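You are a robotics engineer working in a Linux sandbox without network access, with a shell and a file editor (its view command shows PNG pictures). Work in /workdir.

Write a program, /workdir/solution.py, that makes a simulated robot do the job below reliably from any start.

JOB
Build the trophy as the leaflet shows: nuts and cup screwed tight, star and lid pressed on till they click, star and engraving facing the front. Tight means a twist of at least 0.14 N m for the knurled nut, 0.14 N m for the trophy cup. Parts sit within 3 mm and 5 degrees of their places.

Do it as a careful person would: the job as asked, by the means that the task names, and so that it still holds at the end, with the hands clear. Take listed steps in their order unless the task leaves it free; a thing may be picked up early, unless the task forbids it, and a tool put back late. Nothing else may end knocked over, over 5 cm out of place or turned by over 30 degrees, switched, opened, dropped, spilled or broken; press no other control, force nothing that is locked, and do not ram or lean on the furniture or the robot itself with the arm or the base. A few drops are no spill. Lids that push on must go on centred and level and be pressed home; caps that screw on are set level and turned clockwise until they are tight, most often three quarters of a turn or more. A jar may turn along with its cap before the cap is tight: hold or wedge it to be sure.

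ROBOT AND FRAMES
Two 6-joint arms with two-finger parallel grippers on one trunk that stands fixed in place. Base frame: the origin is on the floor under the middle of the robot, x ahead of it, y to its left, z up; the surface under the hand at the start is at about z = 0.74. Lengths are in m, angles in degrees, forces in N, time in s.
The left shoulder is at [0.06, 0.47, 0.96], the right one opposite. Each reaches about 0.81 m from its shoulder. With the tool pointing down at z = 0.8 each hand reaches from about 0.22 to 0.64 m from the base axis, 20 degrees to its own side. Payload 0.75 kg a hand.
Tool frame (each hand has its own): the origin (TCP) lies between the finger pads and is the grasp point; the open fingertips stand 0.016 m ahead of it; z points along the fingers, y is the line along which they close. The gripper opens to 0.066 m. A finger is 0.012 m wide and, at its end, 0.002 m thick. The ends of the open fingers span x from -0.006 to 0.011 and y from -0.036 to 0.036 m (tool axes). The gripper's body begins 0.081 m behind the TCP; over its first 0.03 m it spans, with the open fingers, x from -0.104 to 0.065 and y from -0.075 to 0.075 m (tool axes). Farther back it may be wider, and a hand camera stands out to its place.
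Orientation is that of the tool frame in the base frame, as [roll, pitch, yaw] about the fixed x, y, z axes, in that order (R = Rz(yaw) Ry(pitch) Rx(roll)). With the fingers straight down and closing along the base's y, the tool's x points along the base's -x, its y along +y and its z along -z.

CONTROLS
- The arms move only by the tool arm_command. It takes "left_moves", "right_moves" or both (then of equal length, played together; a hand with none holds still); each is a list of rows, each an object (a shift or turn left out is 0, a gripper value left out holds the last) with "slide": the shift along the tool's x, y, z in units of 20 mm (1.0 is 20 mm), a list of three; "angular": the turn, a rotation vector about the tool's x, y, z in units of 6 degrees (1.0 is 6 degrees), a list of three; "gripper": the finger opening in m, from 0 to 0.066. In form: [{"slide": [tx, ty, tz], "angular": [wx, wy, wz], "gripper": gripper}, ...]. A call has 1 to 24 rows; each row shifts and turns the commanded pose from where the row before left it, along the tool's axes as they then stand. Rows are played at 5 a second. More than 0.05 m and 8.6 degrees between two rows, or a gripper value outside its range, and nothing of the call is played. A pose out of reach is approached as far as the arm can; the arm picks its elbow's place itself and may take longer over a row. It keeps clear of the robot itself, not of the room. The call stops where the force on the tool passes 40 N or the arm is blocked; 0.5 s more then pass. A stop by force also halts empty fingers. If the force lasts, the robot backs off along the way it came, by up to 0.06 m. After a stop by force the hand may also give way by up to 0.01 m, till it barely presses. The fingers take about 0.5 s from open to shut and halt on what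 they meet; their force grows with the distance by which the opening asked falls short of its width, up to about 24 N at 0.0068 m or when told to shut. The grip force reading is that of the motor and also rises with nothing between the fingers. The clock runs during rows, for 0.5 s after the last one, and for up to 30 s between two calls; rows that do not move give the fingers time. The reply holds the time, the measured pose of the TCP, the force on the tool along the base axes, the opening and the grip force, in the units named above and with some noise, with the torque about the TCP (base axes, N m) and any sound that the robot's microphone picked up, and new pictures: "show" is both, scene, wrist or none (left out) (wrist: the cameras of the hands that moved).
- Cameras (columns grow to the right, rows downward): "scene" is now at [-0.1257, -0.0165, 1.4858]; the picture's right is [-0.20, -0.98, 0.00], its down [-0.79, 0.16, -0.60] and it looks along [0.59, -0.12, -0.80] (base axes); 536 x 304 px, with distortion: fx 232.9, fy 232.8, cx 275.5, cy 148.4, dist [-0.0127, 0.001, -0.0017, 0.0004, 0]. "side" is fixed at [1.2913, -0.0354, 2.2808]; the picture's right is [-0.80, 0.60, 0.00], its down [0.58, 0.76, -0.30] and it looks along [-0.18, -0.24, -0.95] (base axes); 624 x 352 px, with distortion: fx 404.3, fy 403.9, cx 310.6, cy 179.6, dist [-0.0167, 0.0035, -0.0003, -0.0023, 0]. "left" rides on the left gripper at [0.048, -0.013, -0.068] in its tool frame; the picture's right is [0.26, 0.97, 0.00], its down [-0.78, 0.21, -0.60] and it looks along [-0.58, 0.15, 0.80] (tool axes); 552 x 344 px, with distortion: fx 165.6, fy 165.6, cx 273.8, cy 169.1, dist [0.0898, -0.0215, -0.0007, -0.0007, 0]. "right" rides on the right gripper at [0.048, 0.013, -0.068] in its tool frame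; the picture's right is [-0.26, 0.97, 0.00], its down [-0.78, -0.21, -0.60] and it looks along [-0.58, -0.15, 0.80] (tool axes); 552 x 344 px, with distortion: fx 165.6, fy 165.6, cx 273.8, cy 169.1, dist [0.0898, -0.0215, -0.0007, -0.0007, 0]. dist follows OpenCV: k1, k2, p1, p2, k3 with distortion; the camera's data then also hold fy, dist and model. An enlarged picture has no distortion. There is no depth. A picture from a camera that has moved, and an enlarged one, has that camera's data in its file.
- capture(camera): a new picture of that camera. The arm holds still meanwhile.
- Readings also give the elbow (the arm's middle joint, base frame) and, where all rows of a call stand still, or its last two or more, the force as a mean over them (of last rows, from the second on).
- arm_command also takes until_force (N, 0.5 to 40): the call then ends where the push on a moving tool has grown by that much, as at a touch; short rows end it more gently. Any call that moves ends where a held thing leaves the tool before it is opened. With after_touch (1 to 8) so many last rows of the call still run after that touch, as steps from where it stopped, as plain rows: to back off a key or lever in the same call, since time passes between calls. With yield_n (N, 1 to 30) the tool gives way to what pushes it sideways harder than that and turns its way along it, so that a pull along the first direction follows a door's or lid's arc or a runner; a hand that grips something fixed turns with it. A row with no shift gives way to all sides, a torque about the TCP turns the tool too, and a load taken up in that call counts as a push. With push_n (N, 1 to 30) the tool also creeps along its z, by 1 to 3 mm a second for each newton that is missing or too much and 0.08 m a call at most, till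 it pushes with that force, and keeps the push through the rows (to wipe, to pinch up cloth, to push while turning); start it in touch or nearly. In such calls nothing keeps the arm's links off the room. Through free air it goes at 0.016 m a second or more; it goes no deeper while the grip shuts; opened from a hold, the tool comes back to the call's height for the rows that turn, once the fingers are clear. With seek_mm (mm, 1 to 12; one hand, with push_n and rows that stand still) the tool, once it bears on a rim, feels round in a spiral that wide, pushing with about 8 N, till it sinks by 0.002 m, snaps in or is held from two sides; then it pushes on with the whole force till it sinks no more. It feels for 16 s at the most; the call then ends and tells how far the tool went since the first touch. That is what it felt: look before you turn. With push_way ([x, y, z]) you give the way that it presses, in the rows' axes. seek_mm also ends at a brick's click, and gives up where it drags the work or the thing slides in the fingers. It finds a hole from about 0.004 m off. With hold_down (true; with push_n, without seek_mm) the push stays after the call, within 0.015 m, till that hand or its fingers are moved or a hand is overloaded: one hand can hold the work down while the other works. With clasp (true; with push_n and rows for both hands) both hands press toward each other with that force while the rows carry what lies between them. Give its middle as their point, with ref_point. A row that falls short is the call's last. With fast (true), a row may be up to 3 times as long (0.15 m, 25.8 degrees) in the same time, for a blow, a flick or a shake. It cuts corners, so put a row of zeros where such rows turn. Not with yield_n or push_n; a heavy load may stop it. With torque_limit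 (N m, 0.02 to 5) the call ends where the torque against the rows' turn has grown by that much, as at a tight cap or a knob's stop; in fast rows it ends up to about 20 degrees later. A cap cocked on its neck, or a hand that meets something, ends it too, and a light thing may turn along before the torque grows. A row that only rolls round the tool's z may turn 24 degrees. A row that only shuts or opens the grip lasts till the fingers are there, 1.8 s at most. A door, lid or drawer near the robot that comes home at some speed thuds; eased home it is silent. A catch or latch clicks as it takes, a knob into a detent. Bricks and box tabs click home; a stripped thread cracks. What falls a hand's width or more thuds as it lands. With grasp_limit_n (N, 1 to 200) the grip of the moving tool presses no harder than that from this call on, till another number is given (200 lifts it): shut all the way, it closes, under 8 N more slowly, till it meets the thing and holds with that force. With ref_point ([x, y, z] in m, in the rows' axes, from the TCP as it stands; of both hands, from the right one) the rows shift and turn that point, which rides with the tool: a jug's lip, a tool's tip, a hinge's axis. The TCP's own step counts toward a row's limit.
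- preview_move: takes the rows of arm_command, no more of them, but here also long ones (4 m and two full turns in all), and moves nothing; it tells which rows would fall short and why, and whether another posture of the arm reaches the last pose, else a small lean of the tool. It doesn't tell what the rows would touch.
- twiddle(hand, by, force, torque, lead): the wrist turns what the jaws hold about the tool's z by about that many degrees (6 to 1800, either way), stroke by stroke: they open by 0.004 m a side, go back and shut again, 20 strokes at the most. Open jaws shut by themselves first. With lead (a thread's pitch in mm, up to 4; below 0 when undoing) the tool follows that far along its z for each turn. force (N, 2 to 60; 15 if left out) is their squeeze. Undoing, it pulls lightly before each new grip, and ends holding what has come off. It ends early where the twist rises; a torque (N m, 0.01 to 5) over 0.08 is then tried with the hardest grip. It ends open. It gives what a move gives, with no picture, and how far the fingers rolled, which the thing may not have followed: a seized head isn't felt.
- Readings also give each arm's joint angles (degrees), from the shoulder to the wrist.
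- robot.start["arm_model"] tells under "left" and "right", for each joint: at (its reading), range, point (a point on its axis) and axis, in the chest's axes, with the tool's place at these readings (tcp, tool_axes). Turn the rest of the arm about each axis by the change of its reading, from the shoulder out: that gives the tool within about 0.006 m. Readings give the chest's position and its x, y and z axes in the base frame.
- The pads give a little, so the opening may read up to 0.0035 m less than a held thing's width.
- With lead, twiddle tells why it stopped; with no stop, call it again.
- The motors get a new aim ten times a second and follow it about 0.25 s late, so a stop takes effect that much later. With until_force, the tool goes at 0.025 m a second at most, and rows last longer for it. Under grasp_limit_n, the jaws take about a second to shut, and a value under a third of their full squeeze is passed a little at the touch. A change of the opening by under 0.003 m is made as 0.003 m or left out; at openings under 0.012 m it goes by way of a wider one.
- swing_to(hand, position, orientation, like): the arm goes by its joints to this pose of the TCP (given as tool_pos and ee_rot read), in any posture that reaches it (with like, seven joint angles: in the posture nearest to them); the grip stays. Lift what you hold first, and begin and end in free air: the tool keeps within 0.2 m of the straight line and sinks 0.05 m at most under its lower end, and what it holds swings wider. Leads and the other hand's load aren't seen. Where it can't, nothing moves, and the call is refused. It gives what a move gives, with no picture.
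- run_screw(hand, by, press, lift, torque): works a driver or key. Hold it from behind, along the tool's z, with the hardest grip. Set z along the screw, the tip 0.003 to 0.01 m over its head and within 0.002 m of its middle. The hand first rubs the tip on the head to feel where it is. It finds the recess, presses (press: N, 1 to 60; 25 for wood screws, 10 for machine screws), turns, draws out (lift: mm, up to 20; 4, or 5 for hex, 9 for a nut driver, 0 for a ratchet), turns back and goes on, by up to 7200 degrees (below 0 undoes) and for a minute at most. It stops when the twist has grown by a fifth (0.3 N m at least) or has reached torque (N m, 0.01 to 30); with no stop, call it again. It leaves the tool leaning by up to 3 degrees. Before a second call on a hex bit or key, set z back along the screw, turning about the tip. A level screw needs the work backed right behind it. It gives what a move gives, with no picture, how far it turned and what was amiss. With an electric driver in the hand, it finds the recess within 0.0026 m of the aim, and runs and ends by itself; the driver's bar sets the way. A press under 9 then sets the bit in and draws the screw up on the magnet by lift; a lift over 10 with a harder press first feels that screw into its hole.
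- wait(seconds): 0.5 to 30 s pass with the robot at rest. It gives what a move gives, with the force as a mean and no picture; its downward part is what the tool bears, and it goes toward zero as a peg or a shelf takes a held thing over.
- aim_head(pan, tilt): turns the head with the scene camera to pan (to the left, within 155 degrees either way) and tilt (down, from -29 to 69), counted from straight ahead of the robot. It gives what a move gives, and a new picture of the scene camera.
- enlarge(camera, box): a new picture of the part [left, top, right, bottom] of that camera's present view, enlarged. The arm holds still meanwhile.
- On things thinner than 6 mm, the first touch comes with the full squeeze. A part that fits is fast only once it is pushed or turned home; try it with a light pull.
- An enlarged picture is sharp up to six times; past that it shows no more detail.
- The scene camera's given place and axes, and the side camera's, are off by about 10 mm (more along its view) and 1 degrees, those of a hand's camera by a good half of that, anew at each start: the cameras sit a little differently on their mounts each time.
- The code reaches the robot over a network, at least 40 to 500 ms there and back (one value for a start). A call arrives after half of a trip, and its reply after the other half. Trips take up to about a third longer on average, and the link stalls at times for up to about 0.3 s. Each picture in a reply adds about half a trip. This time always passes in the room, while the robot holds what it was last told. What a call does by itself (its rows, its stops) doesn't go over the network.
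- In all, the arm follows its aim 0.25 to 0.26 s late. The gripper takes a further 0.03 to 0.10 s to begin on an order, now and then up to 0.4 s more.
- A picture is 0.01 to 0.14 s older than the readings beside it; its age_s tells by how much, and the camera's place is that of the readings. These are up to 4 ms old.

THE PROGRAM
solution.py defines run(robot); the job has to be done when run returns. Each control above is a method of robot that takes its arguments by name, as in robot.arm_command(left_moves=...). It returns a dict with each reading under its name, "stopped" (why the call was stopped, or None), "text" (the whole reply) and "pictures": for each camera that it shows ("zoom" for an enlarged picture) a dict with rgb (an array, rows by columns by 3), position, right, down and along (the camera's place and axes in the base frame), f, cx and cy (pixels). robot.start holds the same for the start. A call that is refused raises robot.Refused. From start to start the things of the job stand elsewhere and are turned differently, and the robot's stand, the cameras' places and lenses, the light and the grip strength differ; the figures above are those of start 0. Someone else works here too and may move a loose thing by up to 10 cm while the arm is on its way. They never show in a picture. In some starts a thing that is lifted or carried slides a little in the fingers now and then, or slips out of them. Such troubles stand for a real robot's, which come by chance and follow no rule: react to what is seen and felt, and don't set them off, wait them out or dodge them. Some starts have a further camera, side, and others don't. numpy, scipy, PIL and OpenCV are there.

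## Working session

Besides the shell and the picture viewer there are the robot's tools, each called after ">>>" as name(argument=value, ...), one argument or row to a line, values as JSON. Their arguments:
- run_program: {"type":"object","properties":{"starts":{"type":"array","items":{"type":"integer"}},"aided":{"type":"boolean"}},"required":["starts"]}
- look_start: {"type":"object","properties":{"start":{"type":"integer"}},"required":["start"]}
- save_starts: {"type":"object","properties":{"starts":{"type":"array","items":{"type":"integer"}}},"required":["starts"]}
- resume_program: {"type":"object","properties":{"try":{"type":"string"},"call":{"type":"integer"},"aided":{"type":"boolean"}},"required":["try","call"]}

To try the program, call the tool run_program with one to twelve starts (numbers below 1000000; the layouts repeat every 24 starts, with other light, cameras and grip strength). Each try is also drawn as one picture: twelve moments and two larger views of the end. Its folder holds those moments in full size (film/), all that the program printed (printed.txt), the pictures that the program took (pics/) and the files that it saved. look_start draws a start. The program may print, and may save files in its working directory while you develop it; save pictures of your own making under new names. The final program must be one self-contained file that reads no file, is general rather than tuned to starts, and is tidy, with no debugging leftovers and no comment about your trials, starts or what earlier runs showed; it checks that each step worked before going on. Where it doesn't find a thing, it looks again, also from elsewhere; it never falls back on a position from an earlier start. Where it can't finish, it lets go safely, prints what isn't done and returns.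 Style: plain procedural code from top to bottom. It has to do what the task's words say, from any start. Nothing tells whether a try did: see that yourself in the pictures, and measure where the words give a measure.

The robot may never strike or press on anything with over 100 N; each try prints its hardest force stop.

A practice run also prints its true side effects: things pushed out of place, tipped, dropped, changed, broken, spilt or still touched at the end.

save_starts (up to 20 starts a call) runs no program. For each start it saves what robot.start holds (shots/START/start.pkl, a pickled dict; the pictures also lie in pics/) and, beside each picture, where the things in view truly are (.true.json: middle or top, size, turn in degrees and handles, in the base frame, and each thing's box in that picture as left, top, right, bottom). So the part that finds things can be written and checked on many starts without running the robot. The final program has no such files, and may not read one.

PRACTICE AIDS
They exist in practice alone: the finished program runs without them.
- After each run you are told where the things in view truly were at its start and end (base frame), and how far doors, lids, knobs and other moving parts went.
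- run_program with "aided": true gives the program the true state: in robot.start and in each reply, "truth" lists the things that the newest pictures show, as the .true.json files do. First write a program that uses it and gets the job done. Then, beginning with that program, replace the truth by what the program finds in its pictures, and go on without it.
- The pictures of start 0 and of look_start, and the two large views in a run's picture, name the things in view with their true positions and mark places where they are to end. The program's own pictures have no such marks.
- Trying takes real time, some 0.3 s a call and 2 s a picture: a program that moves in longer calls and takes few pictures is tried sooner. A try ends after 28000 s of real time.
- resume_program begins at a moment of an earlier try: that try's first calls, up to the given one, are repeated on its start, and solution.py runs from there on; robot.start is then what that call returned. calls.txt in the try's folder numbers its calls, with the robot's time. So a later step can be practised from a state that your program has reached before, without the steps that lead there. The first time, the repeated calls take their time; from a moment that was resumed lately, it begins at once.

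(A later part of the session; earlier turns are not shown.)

View /tmp/m.png

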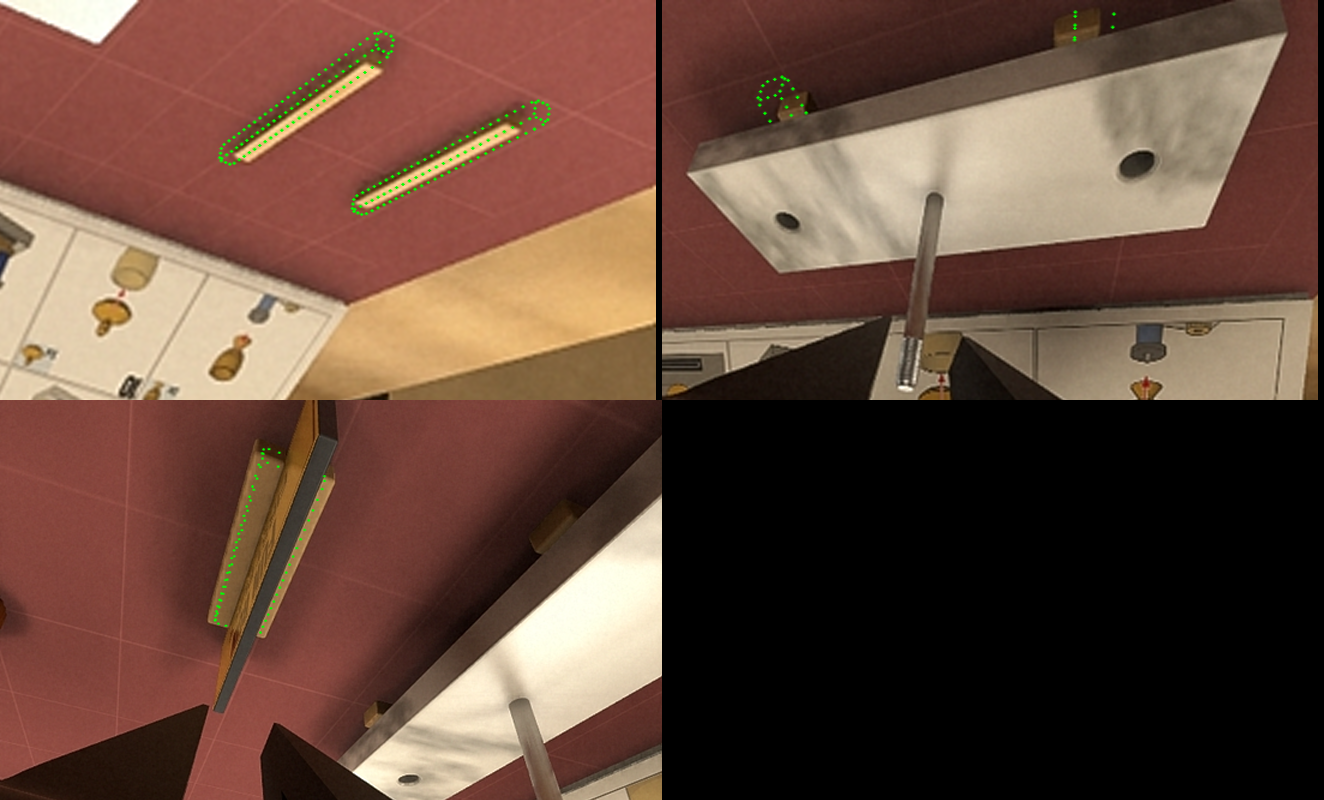

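```bash
cd /workdir; ls; wc -l src/*.py dev/*.py; cat mk.sh
```

```text
__pycache__
dev
mk.sh
pics
runs
shots
solution.py
src
src_bak_1
src_old
start0
    23 src/a_head.py
   228 src/b_geom.py
    89 src/c_models.py
   269 src/d_vision.py
   172 src/e_find.py
   104 src/f_arm.py
   160 src/g_motion.py
   278 src/h_plan.py
   203 src/i_look.py
   214 src/j_hands.py
    88 src/k_job.py
    25 dev/dv.py
    23 dev/e1.py
    33 dev/e2.py
    19 dev/e3.py
    26 dev/e4.py
    55 dev/e5.py
    57 dev/e6.py
    37 dev/e7.py
     9 dev/ed.py
    36 dev/explib.py
    12 dev/looks.py
    44 dev/m1.py
    61 dev/m10.py
    20 dev/m11.py
    11 dev/m12.py
     6 dev/m13.py
    31 dev/m14.py
    16 dev/m2.py
    21 dev/m3.py
    52 dev/m4.py
    52 dev/m4s.py
    25 dev/m5.py
    28 dev/m6.py
    24 dev/m7.py
    34 dev/m8.py
    11 dev/m9.py
    17 dev/mont.py
     8 dev/ov.py
     8 dev/r1.py
    27 dev/rect.py
    21 dev/s1.py
    19 dev/s2.py
    39 dev/shape.py
    28 dev/t_find.py
    45 dev/t_plan.py
    14 dev/tq.py
     8 dev/truth.py
    96 dev/wrap.py
     5 dev/x1.py
    22 dev/x2.py
    17 dev/x3.py
    25 dev/x4.py
    26 dev/x5.py
    23 dev/x6.py
    22 dev/x7.py
     7 dev/x8.py
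    47 dev/xlib.py
  3120 total
#!/bin/bash
cd /workdir; cat src/*.py dev/wrap.py "$@" > solution.py; python3 -m py_compile solution.py && wc -l solution.py
```

```bash
cd /workdir; cat src/a_head.py src/b_geom.py src/c_models.py
```

```text
"""Builds the trophy with two soft arms, steered by the head camera and the hand cameras.

The mat's printed grid is the ruler of the job: every picture is registered against it, which gives the true pose
of the camera and so of the hand. Parts are found and measured by fitting their outlines to the edges in pictures.
Poses are 4 x 4 matrices in the mat's frame: its origin is the middle of the mat's top, x points away from the robot.
"""
from itertools import product

import cv2
import numpy as np
from scipy.spatial import ConvexHull
from scipy.spatial.distance import cdist
from scipy.spatial.transform import Rotation

MM = 0.001
DEG = np.pi / 180
UP = np.array([0.0, 0.0, 1.0])
TABLE_HEIGHT = 0.740
TABLE_Z = -0.012
MAT_HALF = np.array([0.265, 0.430])
GRID = 0.050


# ---------------------------------------------------------------- poses

def unit(v):
    v = np.asarray(v, float)
    return v / np.maximum(np.linalg.norm(v, axis=-1, keepdims=True), 1e-12)


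def turn(rotvec):
    return Rotation.from_rotvec(np.array(rotvec, float)).as_matrix()


def rotvec(R):
    return Rotation.from_matrix(np.array(R, float)).as_rotvec()


def spin(axis, angles):
    c, s, R = np.cos(angles), np.sin(angles), np.zeros(np.shape(angles) + (3, 3))
    i, j = (axis + 1) % 3, (axis + 2) % 3
    R[..., axis, axis], R[..., i, i], R[..., j, j], R[..., i, j], R[..., j, i] = 1, c, c, -s, s
    return R


def pose(position=(0, 0, 0), R=np.eye(3)):
    T = np.eye(4)
    T[:3, :3], T[:3, 3] = R, position
    return T


def inverse(T):
    return pose(-T[:3, :3].T @ T[:3, 3], T[:3, :3].T)


def apply(T, points):
    return np.asarray(points, float) @ T[:3, :3].T + T[:3, 3]


def shifted(T, shift):
    return pose(T[:3, 3] + shift, T[:3, :3])


def nudged(T, step, pivot):
    """T turned about the pivot by step[3:] and shifted by step[:3], both in world axes."""
    R = turn(step[3:])
    return pose(R @ (T[:3, 3] - pivot) + pivot + step[:3], R @ T[:3, :3])


def difference(A, B):
    """The shift and the turn, in world axes, that take pose B to pose A."""
    return np.r_[A[:3, 3] - B[:3, 3], rotvec(A[:3, :3] @ B[:3, :3].T)]


def between(A, B, share):
    return nudged(A, share * difference(B, A), A[:3, 3])


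def least_turn(a, b):
    """The smallest rotation that takes direction a to direction b."""
    axis = np.cross(a, b)
    angle = np.arctan2(np.linalg.norm(axis), np.dot(a, b))
    if np.linalg.norm(axis) < 1e-9:
        axis = np.cross(a, [0.6, 0.8, 0.1])
    return turn(unit(axis) * angle)


def tilt_of(T):
    return np.arccos(np.clip(T[2, 2], -1, 1))


def upright(T):
    return pose(T[:3, 3], least_turn(T[:3, 2], UP) @ T[:3, :3])


def spread(shift, angle):
    """Covariance of a pose from its standard deviations (numbers, or one for each world axis)."""
    return np.diag(np.r_[np.ones(3) * shift, np.ones(3) * angle] ** 2)


def on_the_level(shift, angle):
    """Covariance of a pose that can only slide and turn on a level surface."""
    return spread([shift, shift, 0.2 * MM], [0.03 * DEG, 0.03 * DEG, angle])


# ---------------------------------------------------------------- solids
# A solid is a set of convex pieces (what it hides and what it can hit), samples of its edges (what pictures show
# of it) and points on its skin. An edge sample holds a point, a tangent, the normals of the two faces that meet
# there, and 1 where the edge is sharp. Sizes are given in millimetres.

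def convex_piece(points):
    hull = ConvexHull(points)
    planes = hull.equations[np.unique(hull.equations.round(5), axis=0, return_index=True)[1]]
    corners = points[hull.vertices]
    middle = (corners.min(0) + corners.max(0)) / 2
    return {'planes': planes, 'corners': corners, 'middle': middle,
            'radius': np.linalg.norm(corners - middle, axis=1).max()}


def along(a, b, step):
    count = max(1, int(round(np.linalg.norm(b - a) / step)))
    return a + (b - a) * ((np.arange(count) + 0.5) / count)[:, None]


def edge_rows(points, tangent, normal_a, normal_b, sharp):
    columns = [np.broadcast_to(c, points.shape) for c in (points, unit(tangent), normal_a, normal_b)]
    return np.hstack(columns + [np.full((len(points), 1), float(sharp))])


def lathe(profile, bores=(), at=(0, 0, 0), sides=72):
    """A turned solid from its (radius, height) outline, bottom to top; bores are circles on its end faces."""
    profile = np.array(profile, float) * MM
    outline = np.vstack([[0, profile[0, 1]], profile, [0, profile[-1, 1]]])
    slopes = unit(np.diff(outline, axis=0))
    normals = np.c_[slopes[:, 1], -slopes[:, 0]]
    angles = np.arange(sides) * 2 * np.pi / sides

    def ring(rz, a):
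        return np.c_[rz[0] * np.cos(a), rz[0] * np.sin(a), np.full(len(a), rz[1])]

    edges, pieces, skin = [], [], []
    for k, corner in enumerate(profile):
        some = angles[::1 if corner[0] > 8 * MM else 3]
        if np.linalg.det(normals[k:k + 2]) > 0:
            edges.append(edge_rows(ring(corner, some), ring((1, 0), some + np.pi / 2), ring(normals[k], some),
                                   ring(normals[k + 1], some), normals[k] @ normals[k + 1] < np.cos(45 * DEG)))
    for radius, height in np.array(bores, float).reshape(-1, 2) * MM:
        face = UP if height > profile[0, 1] else -UP
        edges.append(edge_rows(ring((radius, height), angles[::3]), ring((1, 0), angles[::3] + np.pi / 2),
                               face, face, True))
    for k in range(len(outline) - 1):
        low, high = outline[k], outline[k + 1]
        for rz in np.vstack([low, along(low, high, 5 * MM)]):
            skin.append(ring(rz, np.linspace(0, 2 * np.pi, int(2 * np.pi * rz[0] / (5 * MM)) + 2)[1:]))
        if high[1] - low[1] > 0.1 * MM:
            pieces.append(convex_piece(np.vstack([ring(low, angles[::3]), ring(high, angles[::3])])))
            for rz in along(low, high, 1.8 * MM):
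                edges.append(edge_rows(ring(rz, angles), ring(high - low, angles),
                                       ring(normals[k], angles - np.pi / sides),
                                       ring(normals[k], angles + np.pi / sides), False))
    return placed({'pieces': pieces, 'edges': np.vstack(edges), 'skin': np.vstack(skin)}, pose(np.array(at) * MM))


def prism(outline, low, high, step=2.5):
    """A prism along z over a counter-clockwise outline that is star-shaped about its middle."""
    outline, low, high, step = np.array(outline, float) * MM, low * MM, high * MM, step * MM
    middle = outline.mean(0)
    sides = unit(np.roll(outline, -1, 0) - outline)
    normals = np.c_[sides[:, 1], -sides[:, 0], np.zeros(len(sides))]
    convex = [np.cross(normals[k - 1], normals[k])[2] > 0 for k in range(len(outline))]

    def column(points):
        return np.array([[x, y, z] for x, y in points for z in (low, high)])

    edges, pieces, skin = [], [], [column(outline)]
    for k, corner in enumerate(outline):
        following = outline[(k + 1) % len(outline)]
        for z, face in ((low, -UP), (high, UP)):
            edges.append(edge_rows(along(np.r_[corner, z], np.r_[following, z], step), np.r_[sides[k], 0],
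                                   face, normals[k], True))
        if convex[k]:
            edges.append(edge_rows(along(np.r_[corner, low], np.r_[corner, high], step), UP,
                                   normals[k - 1], normals[k], True))
            pieces.append(convex_piece(column([middle, outline[k - 1], corner, following])))
        for rim in np.vstack([corner, along(corner, following, 2.5 * step)]):
            skin.append(along(np.r_[rim, low], np.r_[rim, high], 2.5 * step))
            skin.append(column(np.vstack([rim, along(rim, middle, 3 * step)])))
    if all(convex):
        pieces = [convex_piece(column(outline))]
    return {'pieces': pieces, 'edges': np.vstack(edges), 'skin': np.vstack(skin)}


def block(xs, ys, zs, step=2.5):
    return prism([(xs[0], ys[0]), (xs[1], ys[0]), (xs[1], ys[1]), (xs[0], ys[1])], zs[0], zs[1], step)


def placed(solid, T):
    R = T[:3, :3]
    edges = solid['edges'].copy()
    edges[:, :3] = apply(T, edges[:, :3])
    edges[:, 3:12] = (edges[:, 3:12].reshape(-1, 3) @ R.T).reshape(-1, 9)
    return {'pieces': [convex_piece(apply(T, p['corners'])) for p in solid['pieces']], 'edges': edges,
            'skin': apply(T, solid['skin'])}


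def joined(*solids):
    whole = {'pieces': [p for s in solids for p in s['pieces']],
             'edges': np.vstack([s['edges'] for s in solids]), 'skin': np.vstack([s['skin'] for s in solids])}
    corners = np.vstack([p['corners'] for p in whole['pieces']])
    whole['corners'] = corners[ConvexHull(corners).vertices]
    whole['middle'] = (corners.min(0) + corners.max(0)) / 2
    whole['radius'] = np.linalg.norm(corners - whole['middle'], axis=1).max()
    return whole


def hidden(points, eye, bodies, slack=0.4 * MM):
    """Which points lie behind one of the bodies, (solid, pose) pairs, as seen from the eye."""
    covered = np.zeros(len(points), bool)
    for solid, T in bodies:
        back = inverse(T)
        start = apply(back, eye)
        rays = apply(back, points) - start
        lengths = np.linalg.norm(rays, axis=1)
        rays = rays / lengths[:, None]
        for piece in solid['pieces']:
            to_middle = piece['middle'] - start
            reach = rays @ to_middle
            close = np.flatnonzero((to_middle @ to_middle - reach ** 2 < (piece['radius'] - min(slack, 0)) ** 2)
                                   & (lengths > reach - piece['radius']) & ~covered)
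            if len(close):
                outside = piece['planes'][:, :3] @ start + piece['planes'][:, 3] + slack
                rate = rays[close] @ piece['planes'][:, :3].T
                crossing = -outside / np.where(np.abs(rate) < 1e-9, 1e-9, rate)
                enter = np.where(rate <= -1e-9, crossing, 0).max(1).clip(0)
                leave = np.where(rate > -1e-9, crossing, np.inf).min(1)
                covered[close] = enter < np.minimum(leave, lengths[close])
    return covered


def depth_outside(solid, points):
    """About how far each point, given in the solid's frame, lies outside the solid (negative inside)."""
    gaps = np.full(len(points), 1.0)
    for piece in solid['pieces']:
        rough = np.linalg.norm(points - piece['middle'], axis=1) - piece['radius']
        close = rough < 30 * MM
        rough[close] = np.maximum(rough[close], (points[close] @ piece['planes'][:, :3].T
                                                 + piece['planes'][:, 3]).max(1, initial=-1))
        gaps = np.minimum(gaps, rough)
    return gaps


# ---------------------------------------------------------------- the parts and the hand

def star_solid():
    radii = np.tile([20.3, 9.2], 5)
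    angles = np.pi / 2 + np.arange(10) * np.pi / 5
    flat = prism(np.c_[radii * np.cos(angles), 40 + radii * np.sin(angles)], -3.3, 3.3, 1.5)
    facing_x = pose(R=np.array([[0, 0, 1], [1, 0, 0], [0, 1, 0]]))
    return joined(lathe([(12.8, 0), (12.8, 11), (2.6, 16), (2.6, 32)], [(4.2, 0)]), placed(flat, facing_x))


def rod(x, y, low, high):
    return lathe([(2.5, low), (2.5, high)], at=(x, y, 0), sides=24)


SOLIDS = {
    'base': joined(block((-55, 55), (-85, 85), (3, 30)), block((-44.8, -33.2), (-45.6, 45.6), (30, 38)),
                   rod(14, -56, 30, 137.5), rod(14, 56, 30, 137.5), rod(14, 0, 30, 38)),
    'deck': joined(block((-26, 26), (-78, 78), (0, 14)), rod(0, 0, 14, 78)),
    'plate': joined(block((-2, 2), (-40, 40), (0, 32), 2.0)),
    'star': star_solid(),
    'foot': joined(lathe([(23, 0), (23, 7.5), (18.3, 12)], [(3.4, 12), (5.1, 0)])),
    'tall column': joined(lathe([(16.6, 0), (16.6, 70)], [(5, 0), (5, 70)])),
    'short column': joined(lathe([(12.8, 0), (12.8, 32)], [(5, 0), (5, 32)])),
    'nut': joined(lathe([(12.1, 0), (12.1, 13)], [(4.1, 0), (4.1, 13)])),
    'riser': joined(lathe([(18, 0), (18, 7.8), (14.2, 14)], [(3.4, 14), (5.1, 0)])),
    'collar': joined(lathe([(19, 0), (19, 8)], [(5.1, 0), (5.1, 8)])),
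    'cup': joined(lathe([(16.8, 0), (7.6, 15), (7.6, 21), (17.3, 25.4), (22.8, 32.6), (27, 46.3), (27, 66)],
                        [(23.4, 66), (4.1, 0)])),
    'lid': joined(lathe([(21.2, 0), (21.2, 5.7), (28, 5.7), (28, 8.6), (15.7, 15.9), (3.9, 18), (3.9, 21.2),
                         (7.9, 24.7), (7.9, 33.6), (4, 39)])),
}
ROUND = {'foot', 'tall column', 'short column', 'nut', 'riser', 'collar', 'cup', 'lid'}
REVERSIBLE = {'tall column', 'short column', 'nut', 'collar'}
DECK_REST = 0.008
BASE_TOP = 0.030
PLATE_HOLDER = joined(block((-8, 8), (-24, 24), (0, 7)))


def hull_solid(*clouds):
    pieces = [convex_piece(np.array(c, float) * MM) for c in clouds]
    return joined({'pieces': pieces, 'edges': np.zeros((0, 13)), 'skin': np.vstack([p['corners'] for p in pieces])})


def slab(section, half):
    return [(x, y, z) for x, z in section for y in (-half, half)]


def finger_solid(side):
    """One finger in the tool's frame, with the inner face of its tip on the plane y = 0."""
    rings = [[(x, side * y, z) for x in (x0, x1) for y in (y0, y1)] for z, x0, x1, y0, y1 in FINGER_SECTIONS]
    return hull_solid(rings[0] + rings[1], rings[1] + rings[2] + rings[3] + rings[4])


def hand_body(side):
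    """Rail, drive, wrist, the housing on the back and the hand camera, which sits off to one side."""
    camera = [(x, side * 14 + y, z) for x, z in ((39, -80), (52, -66), (65, -80), (52, -94)) for y in (-14, 14)]
    return hull_solid(slab([(-23, -75), (21, -75), (21, -106), (-23, -106)], 76),
                      slab([(-39, -83), (31, -98), (31, -106), (28, -200), (-28, -200), (-39, -132)], 30),
                      slab([(-114, -115), (-103, -91), (-60, -109), (-38, -110), (-38, -132), (-73, -135)], 25),
                      camera, slab([(20, -80), (45, -78), (45, -90), (20, -92)], 20))


FINGER_SECTIONS = ((16, -1.9, 7.6, 0, 2.6), (-36, -20.5, 18.2, 5.2, 24.8), (-50, -27, 27, 5.2, 28),
                   (-59, -27, 27, 5.5, 28), (-76, -19, 19, 5.5, 28))
FINGERS = {side: finger_solid(side) for side in (1, -1)}
SIDE = {'left': 1, 'right': -1}
HAND_BODY = {hand: hand_body(-side) for hand, side in SIDE.items()}
FOREARM = hull_solid(slab([(-30, 25), (30, 25), (32, -280), (-32, -280)], 36))
OPEN = 0.066


def fingers_at(tool, opening):
    return [(FINGERS[side], tool @ pose([0, side * opening / 2, 0])) for side in (1, -1)]


def finger_rows(opening, eye):
    """The straight edges of the fingertips that show well from the eye, in the tool's frame."""
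    rows = []
    for side in (1, -1):
        tip, root = ((np.array([[x0, y0, z], [x1, y0, z], [x1, y1, z]]) * MM + [0, opening / 2, 0]) * [1, side, 1]
                     for z, x0, x1, y0, y1 in FINGER_SECTIONS[:2])
        root = tip + 0.68 * (root - tip)
        lines = [(tip[1], root[1]), (tip[2], root[2])]
        if side * np.cross(tip[1] - tip[0], root[0] - tip[0]) @ (eye - tip[0]) < 0:
            lines = [(tip[0], tip[1]), (tip[0], root[0]), (tip[2], root[2])]
        rows += [np.r_[p, unit(b - a), 0] for a, b in lines for p in along(a, b, 1.2 * MM)[1:-1]]
    return np.array(rows)
```

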